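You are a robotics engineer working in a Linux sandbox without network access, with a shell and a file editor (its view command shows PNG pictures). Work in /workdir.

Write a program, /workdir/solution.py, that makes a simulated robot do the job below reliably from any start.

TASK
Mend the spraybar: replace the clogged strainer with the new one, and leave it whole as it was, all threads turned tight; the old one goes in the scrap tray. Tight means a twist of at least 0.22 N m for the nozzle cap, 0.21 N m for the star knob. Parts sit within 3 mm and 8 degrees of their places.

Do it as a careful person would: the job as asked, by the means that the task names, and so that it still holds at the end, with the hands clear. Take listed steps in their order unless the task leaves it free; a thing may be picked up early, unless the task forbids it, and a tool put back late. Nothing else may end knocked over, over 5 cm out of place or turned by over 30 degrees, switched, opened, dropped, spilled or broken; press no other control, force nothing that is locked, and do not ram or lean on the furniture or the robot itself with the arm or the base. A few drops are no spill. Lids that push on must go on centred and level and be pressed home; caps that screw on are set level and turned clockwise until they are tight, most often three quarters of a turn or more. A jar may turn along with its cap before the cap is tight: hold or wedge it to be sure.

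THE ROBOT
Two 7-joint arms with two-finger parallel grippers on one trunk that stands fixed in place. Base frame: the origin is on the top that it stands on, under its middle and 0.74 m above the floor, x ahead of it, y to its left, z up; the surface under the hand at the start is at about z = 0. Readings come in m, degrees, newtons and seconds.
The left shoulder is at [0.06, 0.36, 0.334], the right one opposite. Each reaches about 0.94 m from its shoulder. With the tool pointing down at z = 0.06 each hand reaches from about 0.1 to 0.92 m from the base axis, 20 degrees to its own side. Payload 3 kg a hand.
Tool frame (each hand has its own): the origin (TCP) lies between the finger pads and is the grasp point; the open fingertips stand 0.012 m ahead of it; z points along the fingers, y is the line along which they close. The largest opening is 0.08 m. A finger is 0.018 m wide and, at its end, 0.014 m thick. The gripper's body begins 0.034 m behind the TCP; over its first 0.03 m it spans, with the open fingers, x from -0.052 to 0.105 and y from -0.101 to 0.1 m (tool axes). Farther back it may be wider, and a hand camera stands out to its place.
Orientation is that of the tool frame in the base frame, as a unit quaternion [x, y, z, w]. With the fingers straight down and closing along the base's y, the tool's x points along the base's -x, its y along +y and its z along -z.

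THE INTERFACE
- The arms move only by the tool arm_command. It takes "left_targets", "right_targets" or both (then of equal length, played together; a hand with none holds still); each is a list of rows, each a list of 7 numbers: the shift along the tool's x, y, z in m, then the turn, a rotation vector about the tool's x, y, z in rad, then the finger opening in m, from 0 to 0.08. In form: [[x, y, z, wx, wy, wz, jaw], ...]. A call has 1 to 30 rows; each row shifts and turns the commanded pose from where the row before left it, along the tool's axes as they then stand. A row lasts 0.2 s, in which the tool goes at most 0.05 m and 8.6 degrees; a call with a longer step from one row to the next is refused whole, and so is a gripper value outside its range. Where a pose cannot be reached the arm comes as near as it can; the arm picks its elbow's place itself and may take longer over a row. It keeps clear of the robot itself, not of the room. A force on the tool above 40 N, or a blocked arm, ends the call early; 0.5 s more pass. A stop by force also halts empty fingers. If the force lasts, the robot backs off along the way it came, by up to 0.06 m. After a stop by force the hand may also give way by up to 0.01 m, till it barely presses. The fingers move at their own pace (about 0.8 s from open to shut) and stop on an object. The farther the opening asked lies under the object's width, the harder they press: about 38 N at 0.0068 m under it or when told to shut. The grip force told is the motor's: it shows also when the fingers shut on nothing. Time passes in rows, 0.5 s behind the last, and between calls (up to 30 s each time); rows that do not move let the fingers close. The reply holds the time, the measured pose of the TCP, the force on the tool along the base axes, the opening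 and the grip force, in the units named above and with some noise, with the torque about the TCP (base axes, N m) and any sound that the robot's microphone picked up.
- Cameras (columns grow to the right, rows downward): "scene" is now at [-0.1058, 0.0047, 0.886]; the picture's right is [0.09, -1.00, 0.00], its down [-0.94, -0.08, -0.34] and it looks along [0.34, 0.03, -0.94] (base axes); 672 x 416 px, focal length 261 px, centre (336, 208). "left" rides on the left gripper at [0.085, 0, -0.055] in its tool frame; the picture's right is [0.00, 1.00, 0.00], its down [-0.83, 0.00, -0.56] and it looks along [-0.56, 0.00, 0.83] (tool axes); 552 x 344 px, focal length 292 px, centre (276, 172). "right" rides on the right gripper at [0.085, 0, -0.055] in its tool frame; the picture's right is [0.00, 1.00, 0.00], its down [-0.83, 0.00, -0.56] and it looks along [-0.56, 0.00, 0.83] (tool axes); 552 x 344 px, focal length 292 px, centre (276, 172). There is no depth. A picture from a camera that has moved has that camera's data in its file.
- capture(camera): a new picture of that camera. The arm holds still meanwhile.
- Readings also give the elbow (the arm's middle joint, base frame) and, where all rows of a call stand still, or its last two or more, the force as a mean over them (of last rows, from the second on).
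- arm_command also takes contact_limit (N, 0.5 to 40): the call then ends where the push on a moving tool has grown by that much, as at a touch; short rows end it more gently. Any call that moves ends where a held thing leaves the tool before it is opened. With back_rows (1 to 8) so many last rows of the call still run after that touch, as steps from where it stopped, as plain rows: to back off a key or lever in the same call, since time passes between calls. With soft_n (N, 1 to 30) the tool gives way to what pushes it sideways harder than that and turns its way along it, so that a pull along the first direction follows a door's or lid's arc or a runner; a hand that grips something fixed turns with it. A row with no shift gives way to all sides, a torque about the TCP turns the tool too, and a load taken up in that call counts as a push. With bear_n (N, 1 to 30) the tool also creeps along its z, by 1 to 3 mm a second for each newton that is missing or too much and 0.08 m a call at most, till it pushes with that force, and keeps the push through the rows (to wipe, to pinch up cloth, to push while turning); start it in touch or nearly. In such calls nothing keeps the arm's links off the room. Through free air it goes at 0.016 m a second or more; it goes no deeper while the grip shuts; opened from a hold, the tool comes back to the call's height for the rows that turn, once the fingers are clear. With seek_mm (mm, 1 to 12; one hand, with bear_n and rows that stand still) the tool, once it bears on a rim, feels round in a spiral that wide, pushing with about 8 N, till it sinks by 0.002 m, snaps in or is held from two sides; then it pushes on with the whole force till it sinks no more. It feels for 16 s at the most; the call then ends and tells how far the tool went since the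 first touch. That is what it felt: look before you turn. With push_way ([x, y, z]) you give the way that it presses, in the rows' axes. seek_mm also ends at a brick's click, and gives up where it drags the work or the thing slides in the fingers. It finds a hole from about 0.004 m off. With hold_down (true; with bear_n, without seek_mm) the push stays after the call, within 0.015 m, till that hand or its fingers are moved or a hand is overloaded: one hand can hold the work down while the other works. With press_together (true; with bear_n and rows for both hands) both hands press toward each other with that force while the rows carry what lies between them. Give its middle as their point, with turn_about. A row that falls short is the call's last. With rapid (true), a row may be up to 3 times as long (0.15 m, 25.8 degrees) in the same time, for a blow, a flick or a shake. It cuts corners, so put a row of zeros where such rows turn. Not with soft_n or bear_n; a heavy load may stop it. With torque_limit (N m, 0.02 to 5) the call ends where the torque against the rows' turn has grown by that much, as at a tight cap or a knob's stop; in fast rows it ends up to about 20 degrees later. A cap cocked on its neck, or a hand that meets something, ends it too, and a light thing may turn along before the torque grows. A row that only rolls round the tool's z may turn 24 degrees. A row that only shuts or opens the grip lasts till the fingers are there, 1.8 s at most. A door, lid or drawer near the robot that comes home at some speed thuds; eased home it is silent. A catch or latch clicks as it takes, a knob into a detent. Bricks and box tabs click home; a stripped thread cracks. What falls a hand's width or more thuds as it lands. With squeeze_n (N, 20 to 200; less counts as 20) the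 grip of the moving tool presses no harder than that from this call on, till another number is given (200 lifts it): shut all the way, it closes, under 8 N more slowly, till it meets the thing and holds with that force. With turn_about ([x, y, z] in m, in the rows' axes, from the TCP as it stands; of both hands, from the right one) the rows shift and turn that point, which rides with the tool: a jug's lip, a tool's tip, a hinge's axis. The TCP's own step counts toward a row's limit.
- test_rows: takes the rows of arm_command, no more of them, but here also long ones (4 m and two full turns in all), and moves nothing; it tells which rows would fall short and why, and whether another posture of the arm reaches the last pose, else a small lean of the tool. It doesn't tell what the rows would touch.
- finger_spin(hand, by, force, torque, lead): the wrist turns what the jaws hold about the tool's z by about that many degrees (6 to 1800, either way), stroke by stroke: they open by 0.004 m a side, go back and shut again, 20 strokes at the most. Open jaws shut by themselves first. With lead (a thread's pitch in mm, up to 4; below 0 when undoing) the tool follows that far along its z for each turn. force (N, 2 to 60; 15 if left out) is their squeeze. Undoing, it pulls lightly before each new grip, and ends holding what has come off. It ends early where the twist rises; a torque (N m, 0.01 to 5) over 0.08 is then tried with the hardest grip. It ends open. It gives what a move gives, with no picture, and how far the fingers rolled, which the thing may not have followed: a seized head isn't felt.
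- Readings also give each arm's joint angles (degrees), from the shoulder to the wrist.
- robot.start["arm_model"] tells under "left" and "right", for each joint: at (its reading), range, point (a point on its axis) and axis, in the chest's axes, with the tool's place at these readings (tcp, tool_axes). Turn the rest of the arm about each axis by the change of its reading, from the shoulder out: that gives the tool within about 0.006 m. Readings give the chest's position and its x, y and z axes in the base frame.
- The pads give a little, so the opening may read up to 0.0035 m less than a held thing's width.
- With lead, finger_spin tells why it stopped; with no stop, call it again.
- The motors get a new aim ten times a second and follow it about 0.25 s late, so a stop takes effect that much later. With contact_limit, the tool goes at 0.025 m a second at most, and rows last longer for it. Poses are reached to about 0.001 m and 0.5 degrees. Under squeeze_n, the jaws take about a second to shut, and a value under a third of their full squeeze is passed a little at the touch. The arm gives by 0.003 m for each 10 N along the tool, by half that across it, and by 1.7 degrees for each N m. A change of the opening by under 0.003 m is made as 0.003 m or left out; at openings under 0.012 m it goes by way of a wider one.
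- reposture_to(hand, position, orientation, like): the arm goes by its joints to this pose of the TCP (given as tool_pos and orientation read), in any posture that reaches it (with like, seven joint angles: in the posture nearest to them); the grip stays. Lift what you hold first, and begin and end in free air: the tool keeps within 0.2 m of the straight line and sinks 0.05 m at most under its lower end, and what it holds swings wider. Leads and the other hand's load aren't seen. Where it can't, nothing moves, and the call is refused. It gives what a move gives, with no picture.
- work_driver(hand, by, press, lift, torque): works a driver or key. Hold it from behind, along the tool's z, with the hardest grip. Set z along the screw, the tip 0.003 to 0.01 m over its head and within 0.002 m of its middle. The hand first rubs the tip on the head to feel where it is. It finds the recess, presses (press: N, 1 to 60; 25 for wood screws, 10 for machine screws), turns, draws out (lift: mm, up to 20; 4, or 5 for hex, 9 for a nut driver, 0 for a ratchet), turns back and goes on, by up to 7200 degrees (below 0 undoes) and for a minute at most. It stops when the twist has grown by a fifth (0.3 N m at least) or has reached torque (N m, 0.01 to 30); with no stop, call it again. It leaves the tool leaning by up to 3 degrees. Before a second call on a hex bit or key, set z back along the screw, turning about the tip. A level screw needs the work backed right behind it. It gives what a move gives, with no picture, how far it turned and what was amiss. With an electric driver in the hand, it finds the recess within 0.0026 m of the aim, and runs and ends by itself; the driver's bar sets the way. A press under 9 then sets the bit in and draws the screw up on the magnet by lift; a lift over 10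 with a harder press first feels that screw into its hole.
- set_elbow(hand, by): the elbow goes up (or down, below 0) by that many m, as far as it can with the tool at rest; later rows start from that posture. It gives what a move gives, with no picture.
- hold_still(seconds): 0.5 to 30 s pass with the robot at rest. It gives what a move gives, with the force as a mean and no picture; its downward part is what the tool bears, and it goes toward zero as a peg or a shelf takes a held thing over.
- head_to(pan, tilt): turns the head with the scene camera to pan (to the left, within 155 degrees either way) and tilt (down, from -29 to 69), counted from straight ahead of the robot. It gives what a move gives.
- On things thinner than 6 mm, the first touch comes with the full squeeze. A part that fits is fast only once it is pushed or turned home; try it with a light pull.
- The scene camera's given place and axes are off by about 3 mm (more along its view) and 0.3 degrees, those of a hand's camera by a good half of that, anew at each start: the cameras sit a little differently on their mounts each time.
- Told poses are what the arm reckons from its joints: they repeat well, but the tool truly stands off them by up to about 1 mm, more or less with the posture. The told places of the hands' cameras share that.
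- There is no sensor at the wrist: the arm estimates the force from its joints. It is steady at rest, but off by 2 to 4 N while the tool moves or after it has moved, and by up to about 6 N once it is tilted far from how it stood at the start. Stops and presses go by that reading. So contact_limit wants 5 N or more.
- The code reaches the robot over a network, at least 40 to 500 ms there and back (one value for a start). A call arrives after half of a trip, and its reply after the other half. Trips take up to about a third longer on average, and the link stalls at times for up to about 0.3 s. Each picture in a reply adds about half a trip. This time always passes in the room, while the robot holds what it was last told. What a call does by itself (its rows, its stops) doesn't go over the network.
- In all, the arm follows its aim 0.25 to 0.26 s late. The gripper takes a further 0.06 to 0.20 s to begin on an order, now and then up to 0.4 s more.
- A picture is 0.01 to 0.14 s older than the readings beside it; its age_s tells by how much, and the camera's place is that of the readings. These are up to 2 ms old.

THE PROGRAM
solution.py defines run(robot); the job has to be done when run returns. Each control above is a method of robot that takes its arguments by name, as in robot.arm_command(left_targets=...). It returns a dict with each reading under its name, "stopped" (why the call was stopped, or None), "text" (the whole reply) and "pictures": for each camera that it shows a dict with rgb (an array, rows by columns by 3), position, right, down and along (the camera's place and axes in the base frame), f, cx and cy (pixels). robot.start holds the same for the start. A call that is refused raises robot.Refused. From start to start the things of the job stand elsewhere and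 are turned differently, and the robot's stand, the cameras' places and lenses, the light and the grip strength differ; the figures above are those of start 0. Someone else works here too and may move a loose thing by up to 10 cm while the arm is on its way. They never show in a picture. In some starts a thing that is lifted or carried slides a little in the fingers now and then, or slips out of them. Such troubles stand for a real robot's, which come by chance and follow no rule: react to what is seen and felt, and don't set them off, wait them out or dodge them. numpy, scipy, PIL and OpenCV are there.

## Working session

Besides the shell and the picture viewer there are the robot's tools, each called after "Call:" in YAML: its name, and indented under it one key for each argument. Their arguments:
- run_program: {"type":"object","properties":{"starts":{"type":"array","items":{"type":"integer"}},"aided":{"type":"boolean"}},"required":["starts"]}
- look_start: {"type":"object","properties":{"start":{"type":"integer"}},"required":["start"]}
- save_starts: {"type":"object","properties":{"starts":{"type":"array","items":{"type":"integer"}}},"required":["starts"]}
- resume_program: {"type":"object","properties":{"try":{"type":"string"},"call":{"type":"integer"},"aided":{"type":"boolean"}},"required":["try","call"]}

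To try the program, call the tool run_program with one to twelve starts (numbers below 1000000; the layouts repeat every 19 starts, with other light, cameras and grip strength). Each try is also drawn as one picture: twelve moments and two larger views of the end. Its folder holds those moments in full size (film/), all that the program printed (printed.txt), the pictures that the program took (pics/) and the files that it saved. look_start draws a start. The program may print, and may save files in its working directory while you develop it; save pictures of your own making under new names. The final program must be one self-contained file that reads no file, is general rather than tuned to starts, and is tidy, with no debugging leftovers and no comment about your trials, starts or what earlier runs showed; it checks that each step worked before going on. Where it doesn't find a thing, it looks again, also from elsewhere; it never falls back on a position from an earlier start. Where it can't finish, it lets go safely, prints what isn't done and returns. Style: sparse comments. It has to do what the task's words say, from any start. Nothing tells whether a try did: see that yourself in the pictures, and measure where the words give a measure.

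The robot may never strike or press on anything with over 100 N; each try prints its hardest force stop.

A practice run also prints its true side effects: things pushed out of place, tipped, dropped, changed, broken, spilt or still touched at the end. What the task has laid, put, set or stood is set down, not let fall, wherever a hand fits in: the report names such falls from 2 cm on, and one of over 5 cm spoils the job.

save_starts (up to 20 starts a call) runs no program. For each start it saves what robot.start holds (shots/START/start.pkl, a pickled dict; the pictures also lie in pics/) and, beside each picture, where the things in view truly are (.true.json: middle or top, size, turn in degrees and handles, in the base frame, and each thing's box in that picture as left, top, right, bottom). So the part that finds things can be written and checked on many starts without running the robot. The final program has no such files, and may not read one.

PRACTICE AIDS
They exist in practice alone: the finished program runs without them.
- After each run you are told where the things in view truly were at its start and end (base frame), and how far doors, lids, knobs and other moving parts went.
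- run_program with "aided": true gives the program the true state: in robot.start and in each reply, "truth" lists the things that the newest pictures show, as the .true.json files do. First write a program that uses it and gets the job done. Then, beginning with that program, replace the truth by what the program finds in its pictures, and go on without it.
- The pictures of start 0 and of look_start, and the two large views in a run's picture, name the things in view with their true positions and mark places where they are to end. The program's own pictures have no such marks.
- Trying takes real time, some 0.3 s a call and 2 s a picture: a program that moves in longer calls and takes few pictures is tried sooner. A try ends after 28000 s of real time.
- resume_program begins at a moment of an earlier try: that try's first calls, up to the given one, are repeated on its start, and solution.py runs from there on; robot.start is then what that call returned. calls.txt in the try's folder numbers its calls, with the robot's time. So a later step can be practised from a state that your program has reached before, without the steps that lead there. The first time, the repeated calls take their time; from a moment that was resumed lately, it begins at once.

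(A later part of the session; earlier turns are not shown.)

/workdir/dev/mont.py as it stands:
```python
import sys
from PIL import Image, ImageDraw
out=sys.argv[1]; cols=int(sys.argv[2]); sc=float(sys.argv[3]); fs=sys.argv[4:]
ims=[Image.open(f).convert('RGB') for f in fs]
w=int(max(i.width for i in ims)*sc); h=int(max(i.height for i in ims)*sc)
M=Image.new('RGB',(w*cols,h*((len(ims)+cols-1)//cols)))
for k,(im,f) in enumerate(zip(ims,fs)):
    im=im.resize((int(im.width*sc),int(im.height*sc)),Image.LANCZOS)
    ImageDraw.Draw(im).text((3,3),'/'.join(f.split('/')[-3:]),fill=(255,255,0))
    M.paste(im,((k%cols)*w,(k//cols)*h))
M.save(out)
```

View /tmp/m.png

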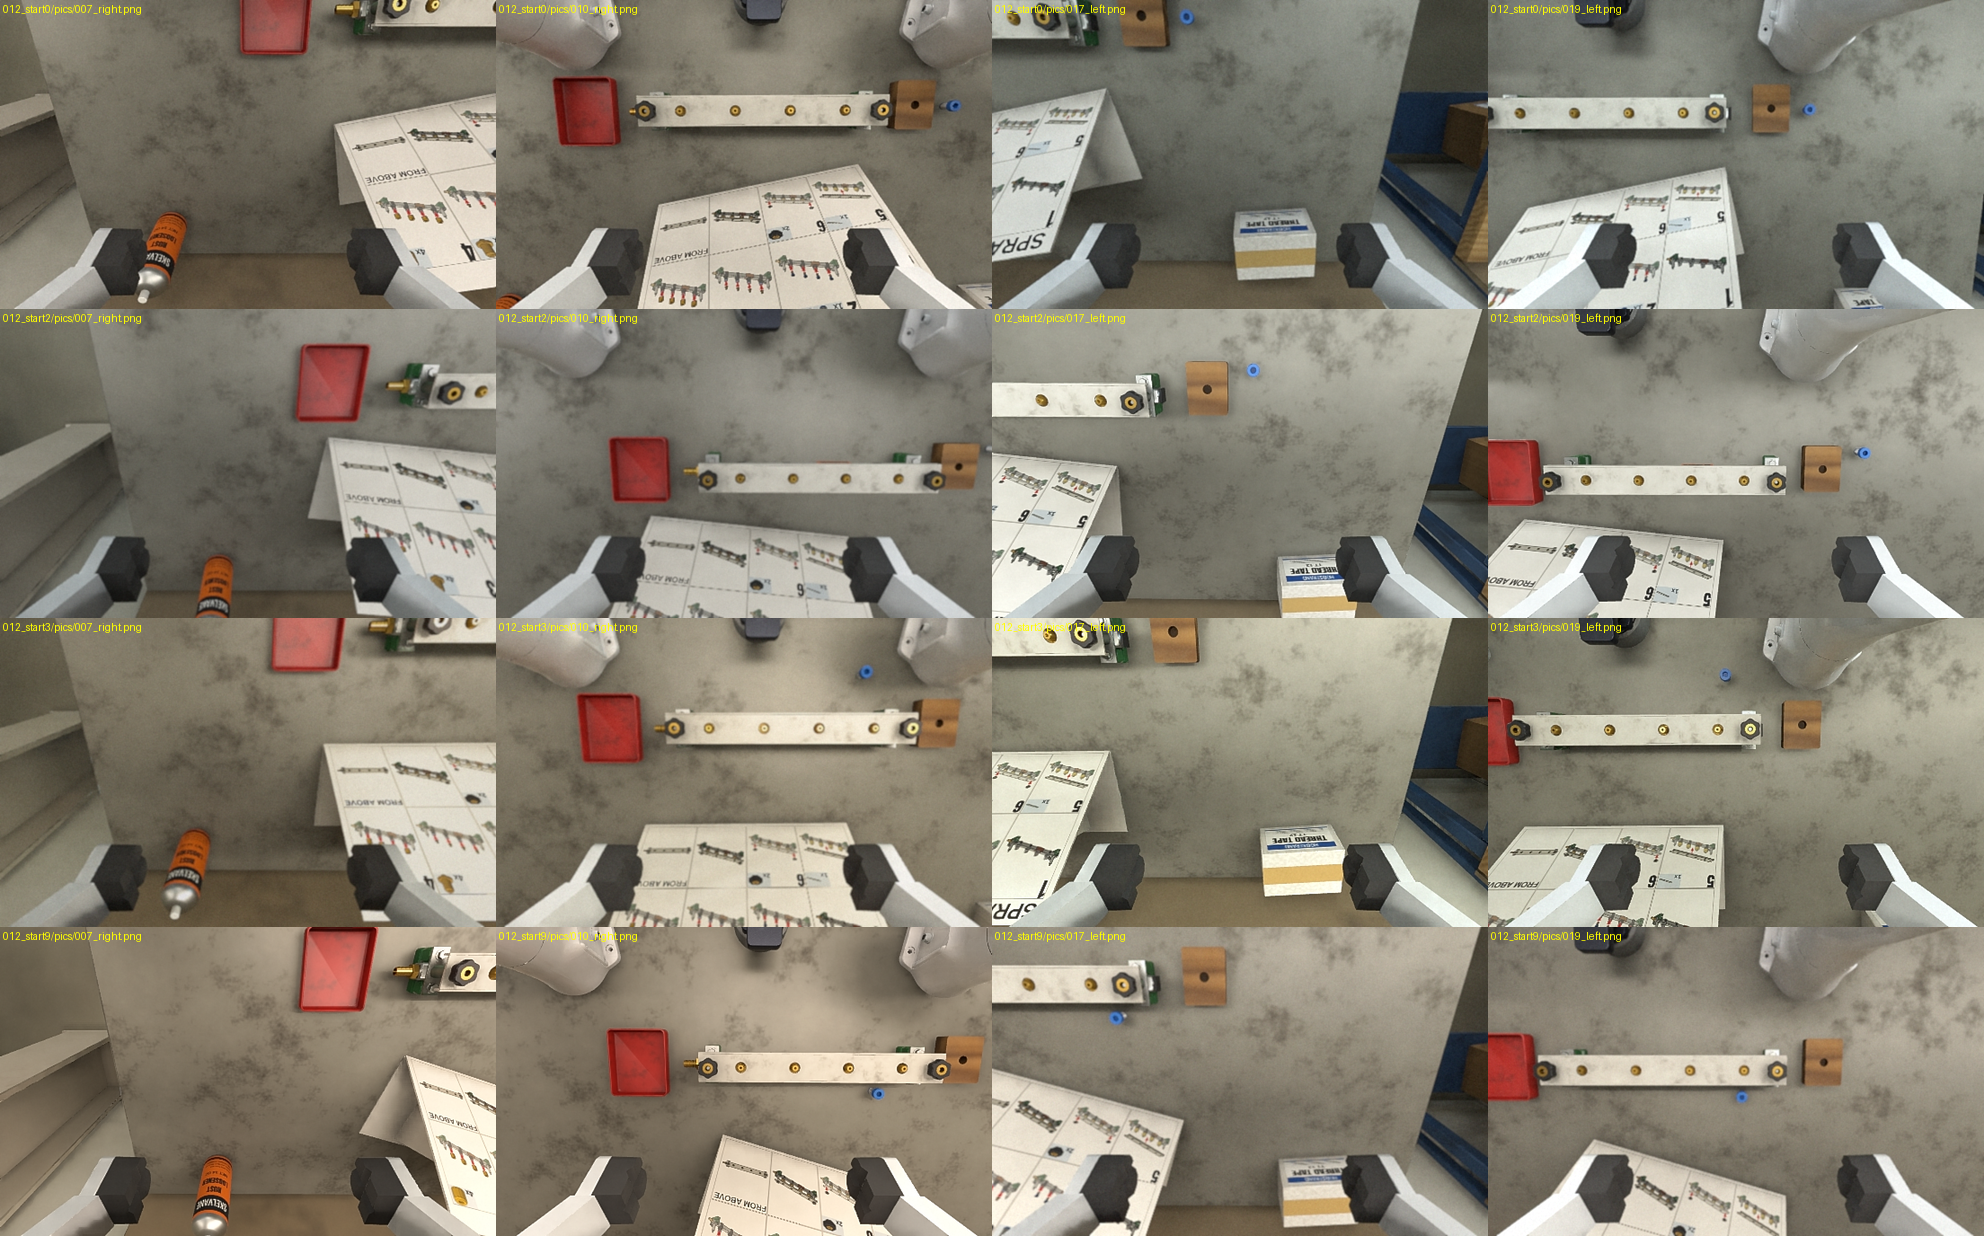

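```bash
cd /workdir && python dev/mont.py /tmp/m.png 4 0.9 $(for s in 0 10; do ls runs/012_start$s/pics/0[0-9][0-9]_{right,left}.png | grep -v 000_ | sort | tail -8; done); python - <<'E'
import pickle
r=pickle.load(open('/workdir/runs/012_start0/snap01_survey.pkl','rb'))
print(r.keys())
for t in r['truth']: print(t)
print({k:(v if k!='rgb' else v.shape) for k,v in r['pictures']['right'].items()})
E
```

```text
dict_keys(['stopped', 'text', 'taken', 'truth', 'pictures', 'state'])
{'name': 'brass tip', 'centre': [0.21, 0.135, 0.09], 'size': [0.021, 0.021, 0.024], 'yaw': -90.0, 'tilt': 0, 'foot_top_z': [0.078, 0.102]}
{'name': 'new strainer', 'centre': [0.202, 0.363, 0.017], 'size': [0.021, 0.021, 0.034], 'yaw': 37.0, 'tilt': 0, 'foot_top_z': [0.0, 0.034]}
{'name': 'brass tip', 'centre': [0.21, 0.045, 0.09], 'size': [0.021, 0.021, 0.024], 'yaw': -90.0, 'tilt': 0, 'foot_top_z': [0.078, 0.102]}
{'name': 'brass tip', 'centre': [0.21, -0.045, 0.09], 'size': [0.021, 0.021, 0.024], 'yaw': -90.0, 'tilt': 0, 'foot_top_z': [0.078, 0.102]}
{'name': 'brass tip', 'centre': [0.21, -0.135, 0.09], 'size': [0.021, 0.021, 0.024], 'yaw': -90.0, 'tilt': 0, 'foot_top_z': [0.078, 0.102]}
{'name': 'nozzle guard', 'centre': [0.21, 0.0, 0.089], 'size': [0.412, 0.05, 0.013], 'yaw': -90.0, 'tilt': 0, 'foot_top_z': [0.083, 0.096]}
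{'name': 'nozzle cap', 'centre': [0.21, 0.045, 0.075], 'size': [0.034, 0.034, 0.029], 'yaw': -90.0, 'tilt': 0, 'foot_top_z': [0.061, 0.09]}
{'name': 'nozzle cap', 'centre': [0.21, -0.045, 0.075], 'size': [0.034, 0.034, 0.029], 'yaw': -90.0, 'tilt': 0, 'foot_top_z': [0.061, 0.09]}
{'name': 'nozzle cap', 'centre': [0.21, -0.135, 0.075], 'size': [0.034, 0.034, 0.029], 'yaw': -90.0, 'tilt': 0, 'foot_top_z': [0.061, 0.09]}
{'name': 'star knob', 'centre': [0.21, 0.188, 0.105], 'size': [0.032, 0.032, 0.018], 'yaw': -90.0, 'tilt': 0, 'foot_top_z': [0.096, 0.114]}
{'name': 'star knob', 'centre': [0.21, -0.188, 0.105], 'size': [0.032, 0.032, 0.018], 'yaw': -90.0, 'tilt': 0, 'foot_top_z': [0.096, 0.114]}
{'name': 'scrap tray', 'top': [0.21, -0.335, 0.004], 'size': [0.1, 0.12], 'yaw': -90.0}
{'name': 'leaflet', 'centre': [0.454, 0.014, 0.133], 'size': [0.42, 0.193, 0.265], 'yaw': -78.0, 'tilt': 0, 'foot_top_z': [0.0, 0.265]}
{'position': array([ 0.2141, -0.0292,  0.5332]), 'right': array([ 0.0015,  1.    , -0.0049]), 'down': array([ 9.878e-01, -8.000e-04,  1.560e-01]), 'along': array([ 0.1559, -0.0051, -0.9878]), 'f': 292.2, 'cx': 276.0, 'cy': 172.0, 'age_s': 0.031, 'rgb': (344, 552, 3)}
```

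View /tmp/m.png

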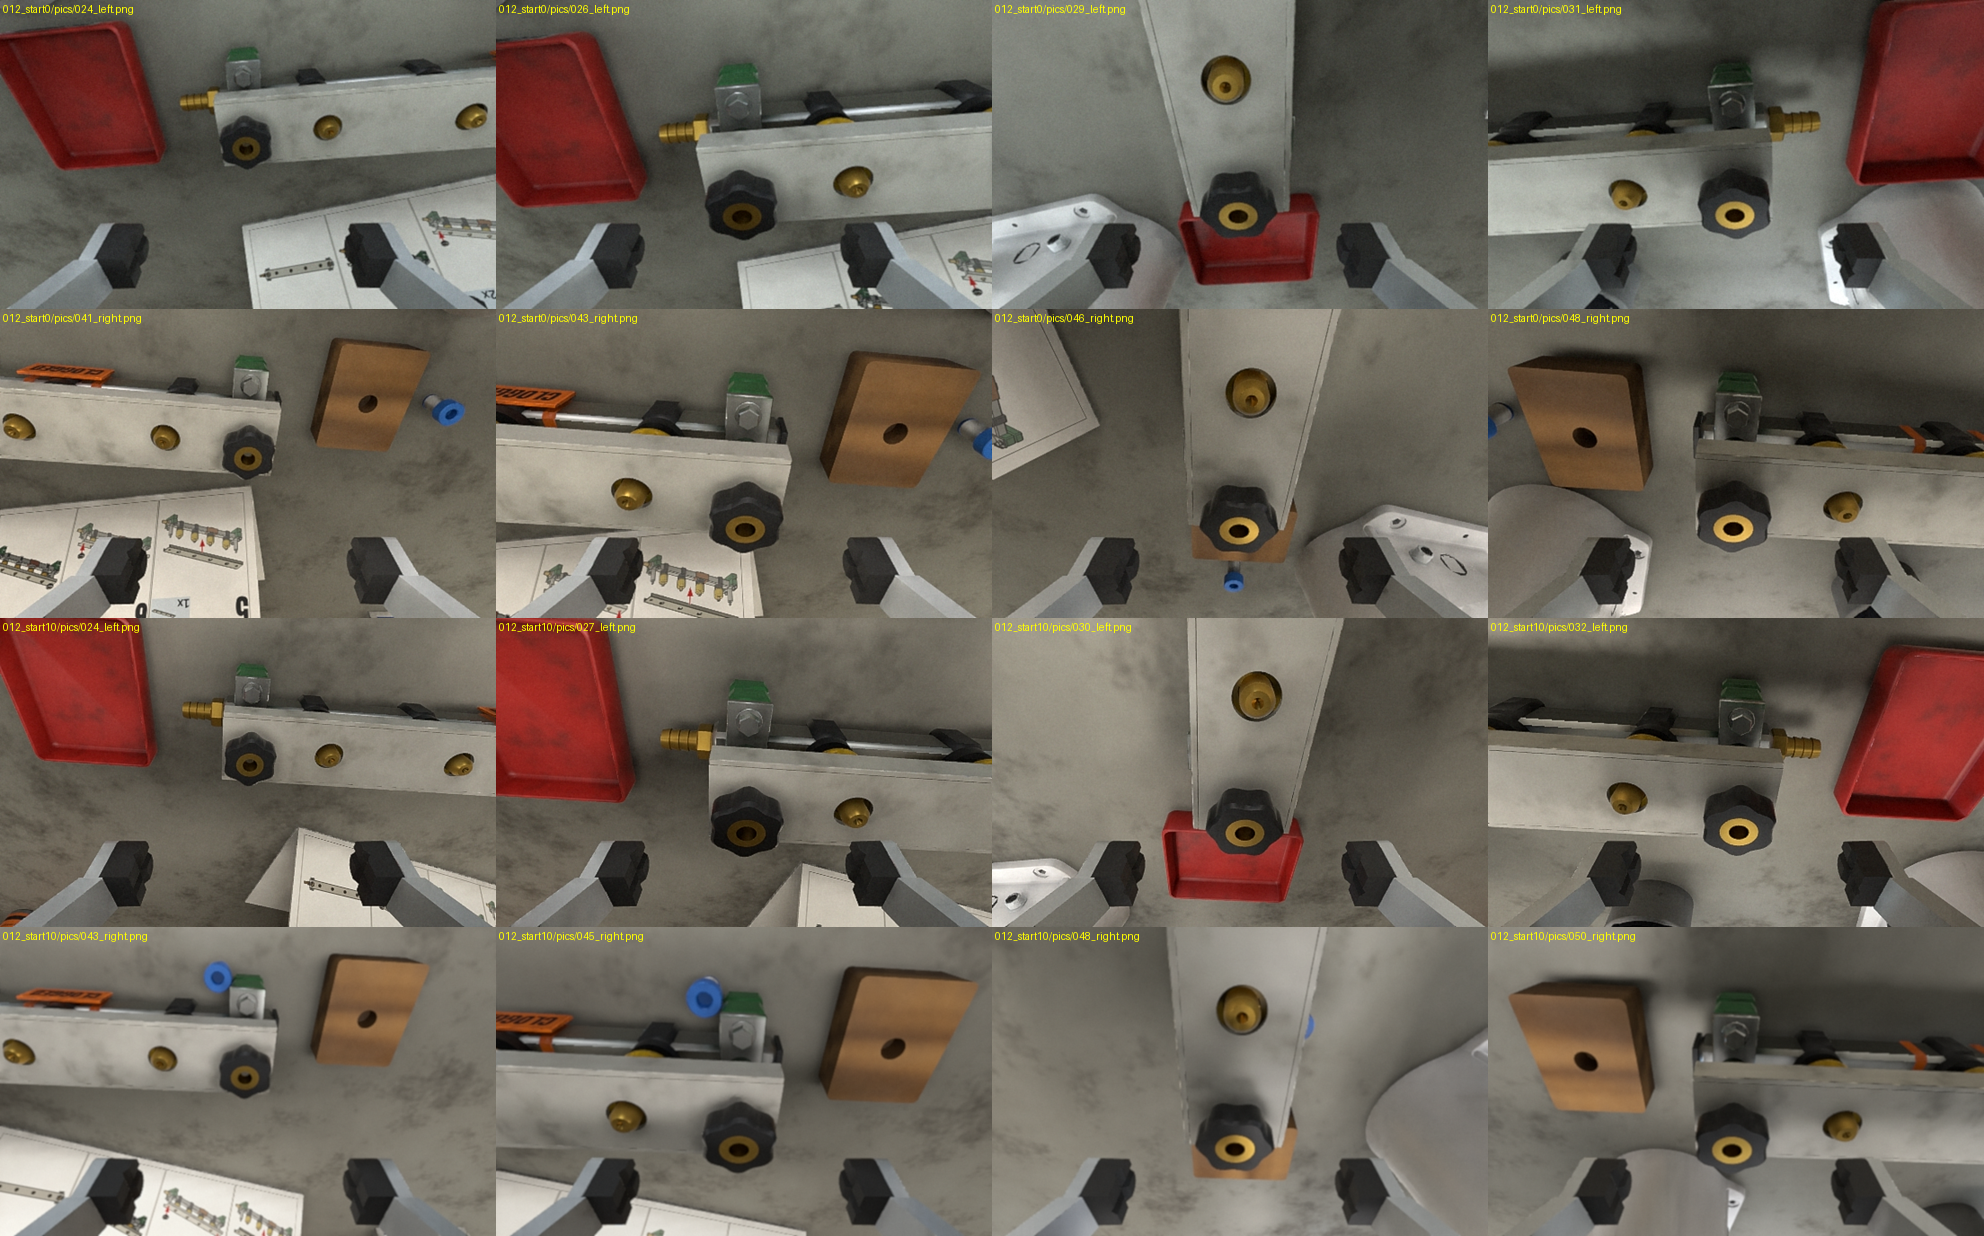

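```bash
cd /workdir && cat > dev/layouts.py <<'E'
import json,glob,numpy as np,cv2
def layout(s):
    T={}
    for f in glob.glob(f'/workdir/shots/{s}/pics/*.true.json'):
        d=json.load(open(f))
        d=d if isinstance(d,list) else d.get('things',d)
        for t in d: T.setdefault(t['name'],{})[tuple(t.get('centre',t.get('top',t.get('middle'))))]=t
    return T
if __name__=='__main__':
    for s in range(19):
        T=layout(s)
        print(s,{k:[(c[:2],t.get('yaw')) for c,t in v.items()] for k,v in T.items() if k in('leaflet','new strainer','nozzle guard','clogged strainer') or k not in ('brass tip','nozzle cap','star knob','scrap tray')})
E
python dev/layouts.py
```

```text
0 {'new strainer': [((0.202, 0.363), 37.0)], 'nozzle guard': [((0.21, 0.0), -90.0)], 'leaflet': [((0.454, 0.014), -78.0)], 'penetrating oil can': [((0.64, -0.55), -96.0)]}
1 {'new strainer': [((0.236, 0.432), -127.0)], 'nozzle guard': [((0.31, 0.1), -90.0)], 'leaflet': [((0.523, 0.137), -101.0)], 'strainer block': [((0.3, 0.39), -90.0)]}
2 {'new strainer': [((0.268, 0.469), -134.0)], 'nozzle guard': [((0.31, 0.1), -90.0)], 'leaflet': [((0.529, -0.025), -96.0)], 'strainer block': [((0.3, 0.39), -90.0)], 'penetrating oil can': [((0.74, -0.45), -96.0)], 'thread tape box': [((0.74, 0.62), -86.0)]}
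3 {'new strainer': [((0.108, 0.195), 68.0)], 'nozzle guard': [((0.21, 0.05), -90.0)], 'penetrating oil can': [((0.64, -0.5), -96.0)], 'thread tape box': [((0.64, 0.57), -86.0)], 'leaflet': [((0.503, -0.023), -90.0)], 'strainer block': [((0.2, 0.34), -90.0)]}
4 {'new strainer': [((0.21, 0.078), 91.0)], 'nozzle guard': [((0.31, 0.1), -90.0)], 'leaflet': [((0.635, 0.126), -71.0)], 'strainer block': [((0.3, 0.39), -90.0)]}
5 {'new strainer': [((0.183, 0.314), 159.0)], 'nozzle guard': [((0.21, 0.05), -90.0)], 'penetrating oil can': [((0.64, -0.5), -96.0)], 'leaflet': [((0.454, 0.132), -99.0)]}
6 {'new strainer': [((0.245, 0.282), -50.0)], 'nozzle guard': [((0.31, 0.1), -90.0)], 'strainer block': [((0.3, 0.39), -90.0)], 'leaflet': [((0.502, 0.078), -85.0)]}
7 {'new strainer': [((0.333, 0.275), -50.0)], 'nozzle guard': [((0.26, 0.1), -90.0)], 'leaflet': [((0.583, 0.174), -102.0)]}
8 {'new strainer': [((0.371, 0.382), 5.0)], 'nozzle guard': [((0.31, 0.15), -90.0)], 'leaflet': [((0.591, 0.129), -77.0)], 'strainer block': [((0.3, 0.44), -90.0)], 'penetrating oil can': [((0.74, -0.4), -96.0)]}
9 {'nozzle guard': [((0.26, 0.1), -90.0)], 'leaflet': [((0.566, 0.099), -107.0)], 'strainer block': [((0.25, 0.39), -90.0)], 'penetrating oil can': [((0.69, -0.45), -96.0)]}
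10 {'new strainer': [((0.223, 0.265), 150.0)], 'nozzle guard': [((0.26, 0.1), -90.0)], 'leaflet': [((0.573, 0.162), -107.0)], 'thread tape box': [((0.69, 0.62), -86.0)], 'strainer block': [((0.25, 0.39), -90.0)]}
11 {'new strainer': [((0.233, 0.361), 89.0)], 'nozzle guard': [((0.26, 0.1), -90.0)], 'penetrating oil can': [((0.69, -0.45), -96.0)], 'leaflet': [((0.439, 0.115), -100.0)], 'thread tape box': [((0.69, 0.62), -86.0)], 'strainer block': [((0.174, 0.324), -104.0)]}
12 {'new strainer': [((0.27, 0.108), 20.0)], 'nozzle guard': [((0.21, 0.05), -90.0)], 'penetrating oil can': [((0.64, -0.5), -96.0)], 'leaflet': [((0.487, -0.018), -75.0)]}
13 {'nozzle guard': [((0.31, 0.15), -90.0)], 'strainer block': [((0.3, 0.44), -90.0)], 'leaflet': [((0.612, 0.174), -74.0)], 'thread tape box': [((0.74, 0.67), -86.0)]}
14 {'new strainer': [((0.108, 0.258), -23.0)], 'nozzle guard': [((0.21, 0.0), -90.0)], 'penetrating oil can': [((0.64, -0.55), -96.0)], 'leaflet': [((0.525, 0.039), -102.0)]}
15 {'new strainer': [((0.403, 0.206), 113.0)], 'nozzle guard': [((0.31, 0.15), -90.0)], 'leaflet': [((0.662, 0.131), -81.0)], 'strainer block': [((0.3, 0.44), -90.0)], 'penetrating oil can': [((0.74, -0.4), -96.0)]}
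16 {'new strainer': [((0.198, 0.191), 49.0)], 'nozzle guard': [((0.26, 0.0), -90.0)], 'leaflet': [((0.501, -0.066), -75.0)]}
17 {'new strainer': [((0.362, 0.009), -93.0)], 'nozzle guard': [((0.31, 0.05), -90.0)], 'leaflet': [((0.544, -0.046), -80.0)], 'penetrating oil can': [((0.74, -0.5), -96.0)], 'strainer block': [((0.3, 0.34), -90.0)]}
18 {'nozzle guard': [((0.26, 0.2), -90.0)], 'leaflet': [((0.457, 0.281), -78.0)], 'strainer block': [((0.25, 0.49), -90.0)]}
```

```bash
cd /workdir && cat > /tmp/draw.py <<'E'
import sys; sys.path.insert(0,'/workdir/dev')
from layouts import *
S=330
def px(x,y): return int((0.78-y)*S),int((0.88-x)*S)
tiles=[]
extra={9:(.317,.233)}
for s in range(19):
    T=layout(s); im=np.full((int(1.0*S),int(1.56*S),3),235,np.uint8)
    def box(c,sz,yaw,col):
        a=np.radians(yaw); u=np.array([np.cos(a),np.sin(a)]); v=np.array([-u[1],u[0]])
        P=[np.array(c[:2])+i*sz[0]/2*u+j*sz[1]/2*v for i,j in((1,1),(1,-1),(-1,-1),(-1,1))]
        cv2.fillPoly(im,[np.array([px(*p) for p in P])],col)
    b=list(T['nozzle guard'])[0]
    for sd,col in((1,(0,150,0)),(-1,(200,0,200))):
        cv2.circle(im,px(.06,.36*sd),int(.07*S),(120,120,120),-1)
        for r in(.33,.8): cv2.circle(im,px(.06,.36*sd),int(r*S),col,1)
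    box((0.02,0),(0.12,0.09),0,(60,60,60))
    box(b,(0.44,0.06),-90,(90,90,90)); box((b[0],b[1]-.335),(.13,.11),0,(0,0,200))
    k=list(T.get('strainer block',{}).values())
    box(k[0]['centre'] if k else (b[0]-.01,b[1]+.29),(0.07,0.09),k[0]['yaw'] if k else -90,(40,100,160))
    cv2.circle(im,px(b[0]+.43,b[1]-.55),int(.03*S),(0,120,255),-1); box((b[0]+.43,b[1]+.52),(.12,.08),-86,(150,150,0))
    cv2.line(im,px(b[0]+.525,-.75),px(b[0]+.525,.75),(0,0,0),2)
    l=list(T['leaflet'].values())[0]; box(l['centre'],l['size'],l['yaw'],(255,255,255))
    for c in T.get('new strainer',{}): cv2.circle(im,px(*c[:2]),4,(255,0,0),-1)
    cv2.putText(im,str(s),(5,25),0,0.9,(0,0,0),2)
    tiles.append(cv2.copyMakeBorder(im,1,1,1,1,0))
tiles.append(tiles[0]*0)
cv2.imwrite('/tmp/m.png',np.vstack([np.hstack(tiles[i:i+4]) for i in range(0,20,4)]))
E
python /tmp/draw.py
```

```text
(no output)
```

View /tmp/m.png

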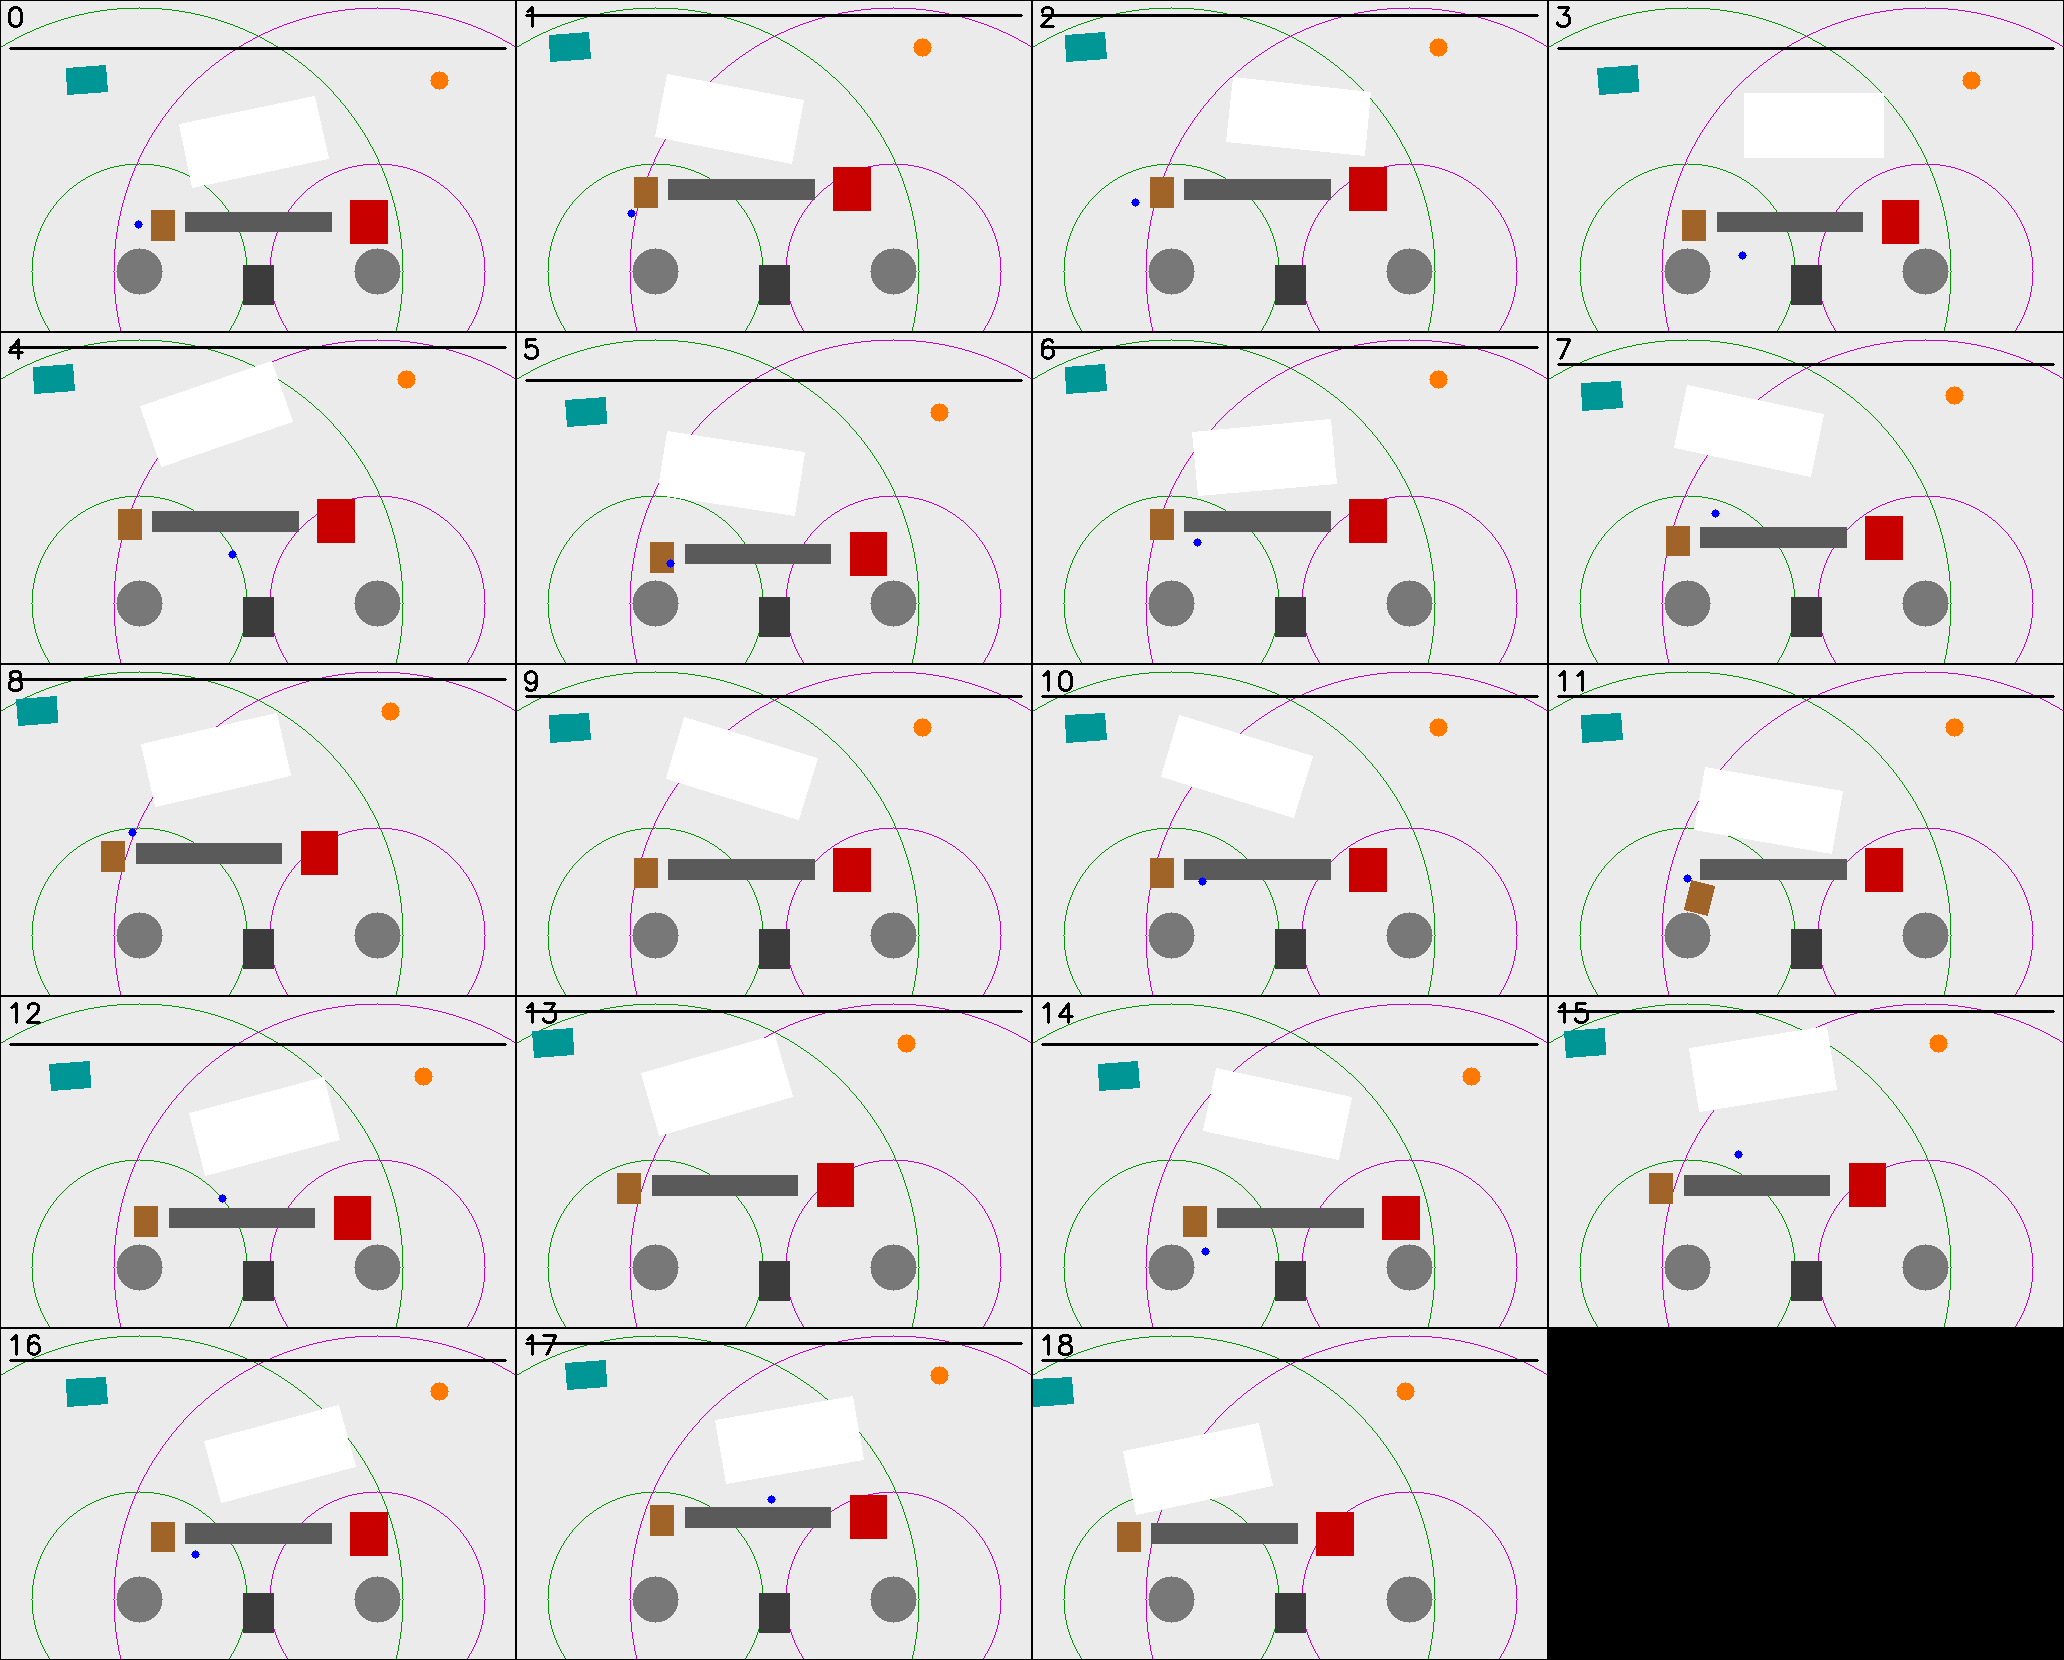

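```bash
cd /workdir && ls runs/007_start4/*.pkl runs/008_start4/*.pkl; python dev/mont.py /tmp/m.png 4 0.9 $(ls runs/008_start4/pics/*_{right,left}.png | grep -v 000_ | head -16)
```

```text
runs/007_start4/snap00_knob.pkl
runs/007_start4/snap01_knob.pkl
runs/007_start4/snap02_knob.pkl
runs/007_start4/snap03_knob.pkl
runs/007_start4/snap04_knob.pkl
runs/007_start4/snap05_knob.pkl
runs/007_start4/snap06_knob.pkl
runs/007_start4/snap07_knob.pkl
runs/007_start4/snap08_stud.pkl
runs/007_start4/snap09_guard.pkl
runs/007_start4/snap10_guard.pkl
runs/007_start4/snap11_guard.pkl
runs/007_start4/snap12_guard.pkl
runs/007_start4/snap13_guard.pkl
runs/007_start4/snap14_guard.pkl
runs/007_start4/snap15_guard.pkl
runs/007_start4/snap16_cap.pkl
runs/007_start4/snap17_cap.pkl
runs/008_start4/snap00_cap.pkl
runs/008_start4/snap01_cap.pkl
runs/008_start4/snap02_cap.pkl
runs/008_start4/snap03_cap.pkl
runs/008_start4/snap04_cap.pkl
runs/008_start4/snap05_cap.pkl
runs/008_start4/snap06_tip.pkl
runs/008_start4/snap07_tip.pkl
runs/008_start4/snap08_tip.pkl
runs/008_start4/snap09_tip.pkl
runs/008_start4/snap10_tip.pkl
runs/008_start4/snap11_tip.pkl
runs/008_start4/snap12_old.pkl
runs/008_start4/snap13_old.pklls: cannot access 'runs/008_start4/pics/*_left.png': No such file or directory
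```

View /tmp/m.png

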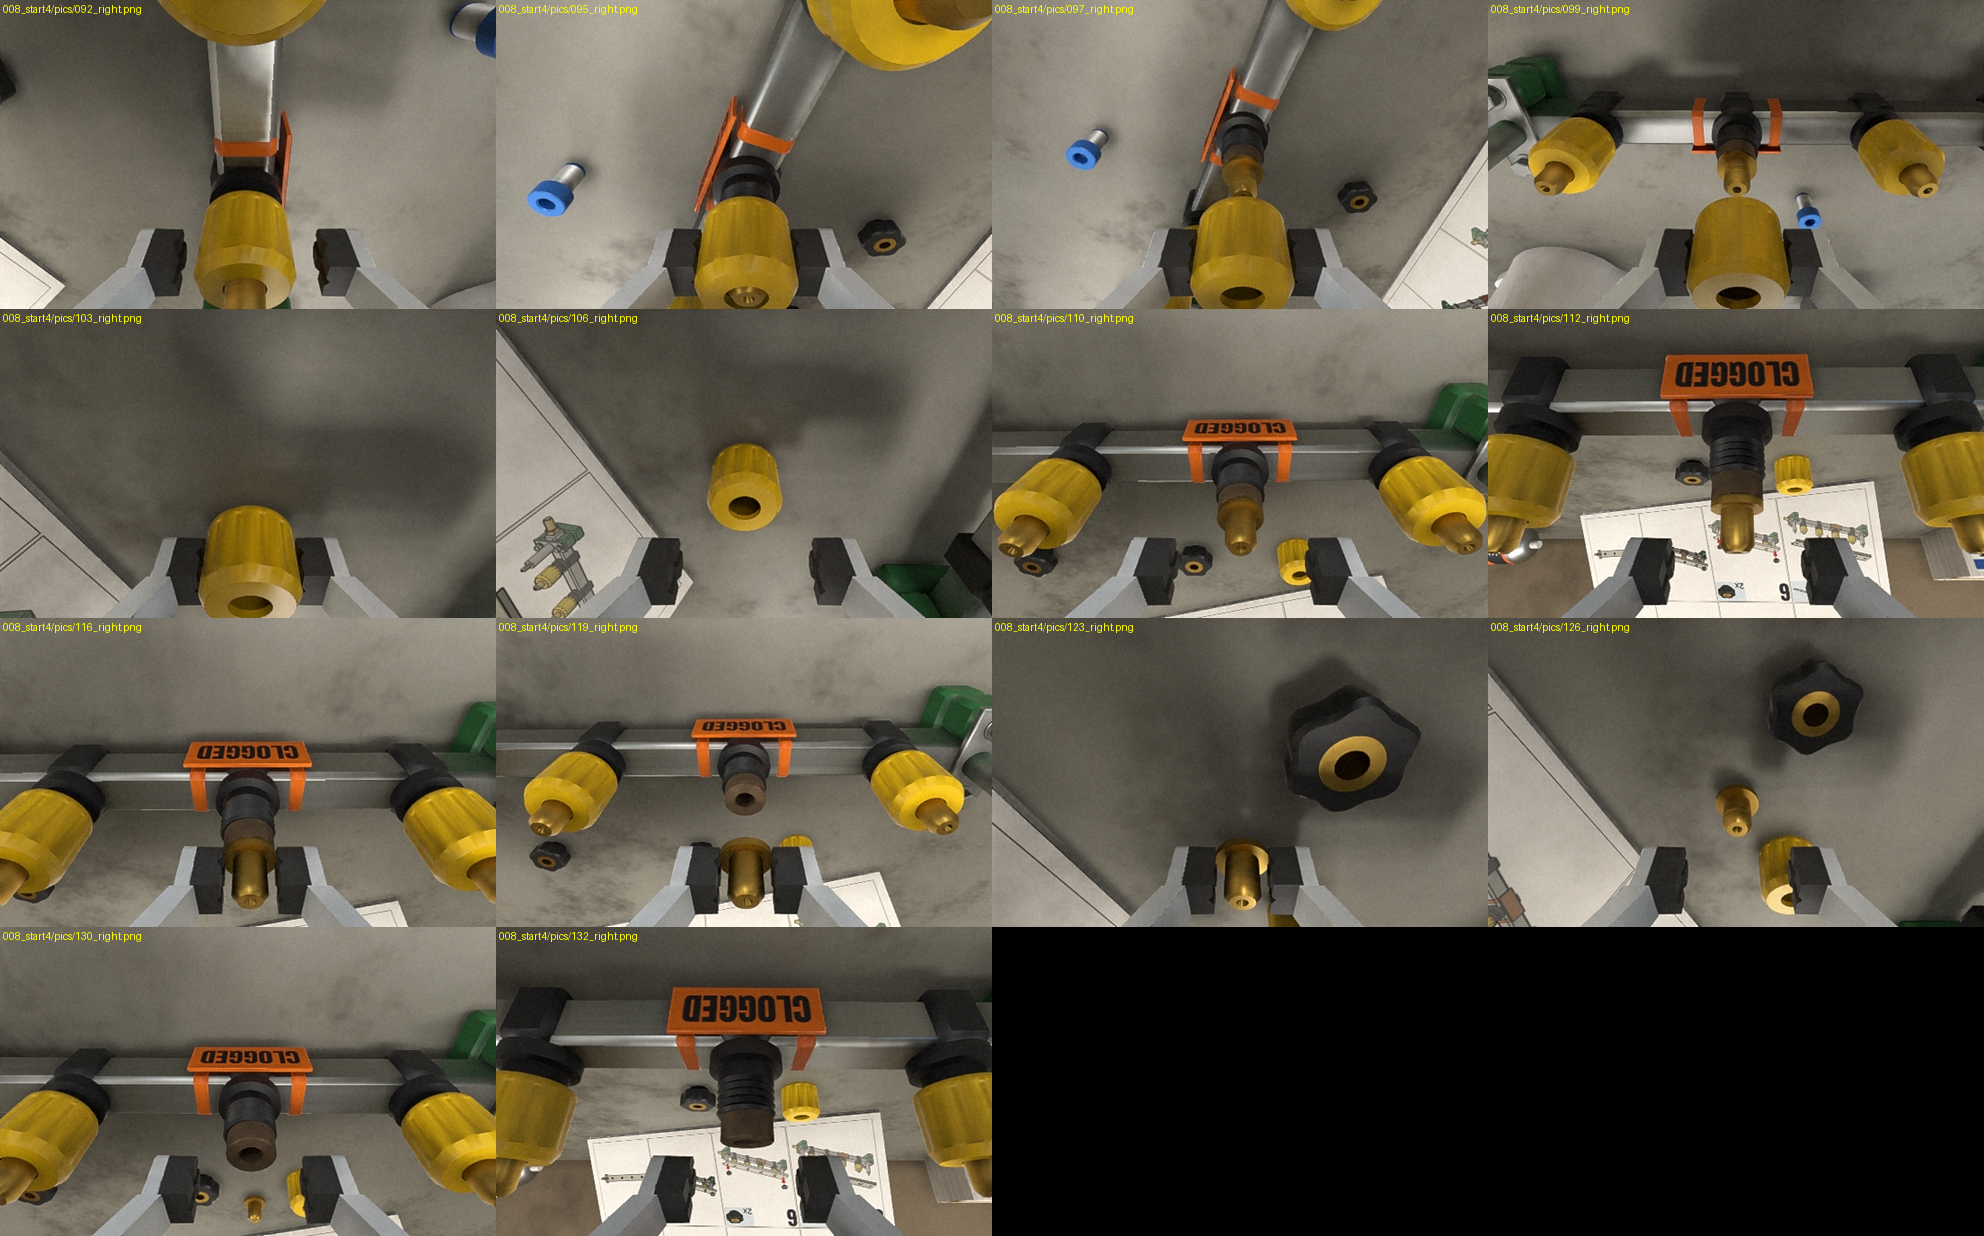

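```bash
cd /workdir && cat > dev/ov.py <<'E'
import pickle,numpy as np,cv2
def load(f):
    r=pickle.load(open(f,'rb')); return list(r['pictures'].values())[0], r
def proj(p,P):
    d=np.atleast_2d(P)-p['position']; z=d@p['along']
    return np.stack([p['cx']+p['f']*(d@p['right'])/z,p['cy']+p['f']*(d@p['down'])/z],1)
def canvas(p,sc): return cv2.resize(np.ascontiguousarray(p['rgb'][...,::-1]),None,fx=sc,fy=sc,interpolation=cv2.INTER_CUBIC)
def line(im,p,P,sc,col,closed=False):
    if ((np.array(P)-p['position'])@p['along']).min()<0.02: return
    cv2.polylines(im,[(proj(p,P)*sc*16-8).astype(np.int32)],closed,col,1,cv2.LINE_AA,4)
def box(im,p,lo,hi,sc,col=(0,255,255)):
    for z in (lo[2],hi[2]): line(im,p,[[lo[0],lo[1],z],[hi[0],lo[1],z],[hi[0],hi[1],z],[lo[0],hi[1],z]],sc,col,True)
    for x in (lo[0],hi[0]):
        for y in (lo[1],hi[1]): line(im,p,[[x,y,lo[2]],[x,y,hi[2]]],sc,col)
def ring(im,p,c,r,sc,col=(255,0,255)):
    a=np.linspace(0,2*np.pi,40); line(im,p,np.array(c)+r*np.stack([np.cos(a),np.sin(a),0*a],1),sc,col)
E
cat > /tmp/t.py <<'E'
import sys; sys.path.insert(0,'/workdir/dev')
from ov import *
fs=[('runs/012_start10/snap%s_knob.pkl'%n,(.26,.1)) for n in('08','09','05')]+[('runs/007_start4/snap%s.pkl'%n,(.31,.1)) for n in('08_stud','12_guard','13_guard','14_guard','15_guard','11_guard')]
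T=[]
for f,b in fs:
    p,r=load(f); sc=1.25; im=canvas(p,sc); o=np.array([*b,0])
    for s in(1,-1):
        box(im,p,o+[-.04,s*.178,0],o+[.04,s*.198,.05],sc)
        ring(im,p,o+[0,s*.188,.106],.004,sc); ring(im,p,o+[0,s*.188,.094],.008,sc)
    box(im,p,o+[-.011,-.21,.028],o+[.011,.21,.05],sc,(0,255,0))
    T.append(im)
cv2.imwrite('/tmp/m.png',np.vstack([np.hstack(T[i:i+3]) for i in (0,3,6)]))
E
python /tmp/t.py
```

```text
Traceback (most recent call last):
  File "/tmp/t.py", line 12, in <module>
    cv2.imwrite('/tmp/m.png',np.vstack([np.hstack(T[i:i+3]) for i in (0,3,6)]))
                                        ~~~~~~~~~^^^^^^^^^^
ValueError: all the input array dimensions except for the concatenation axis must match exactly, but along dimension 0, the array at index 0 has size 430 and the array at index 1 has size 520
```

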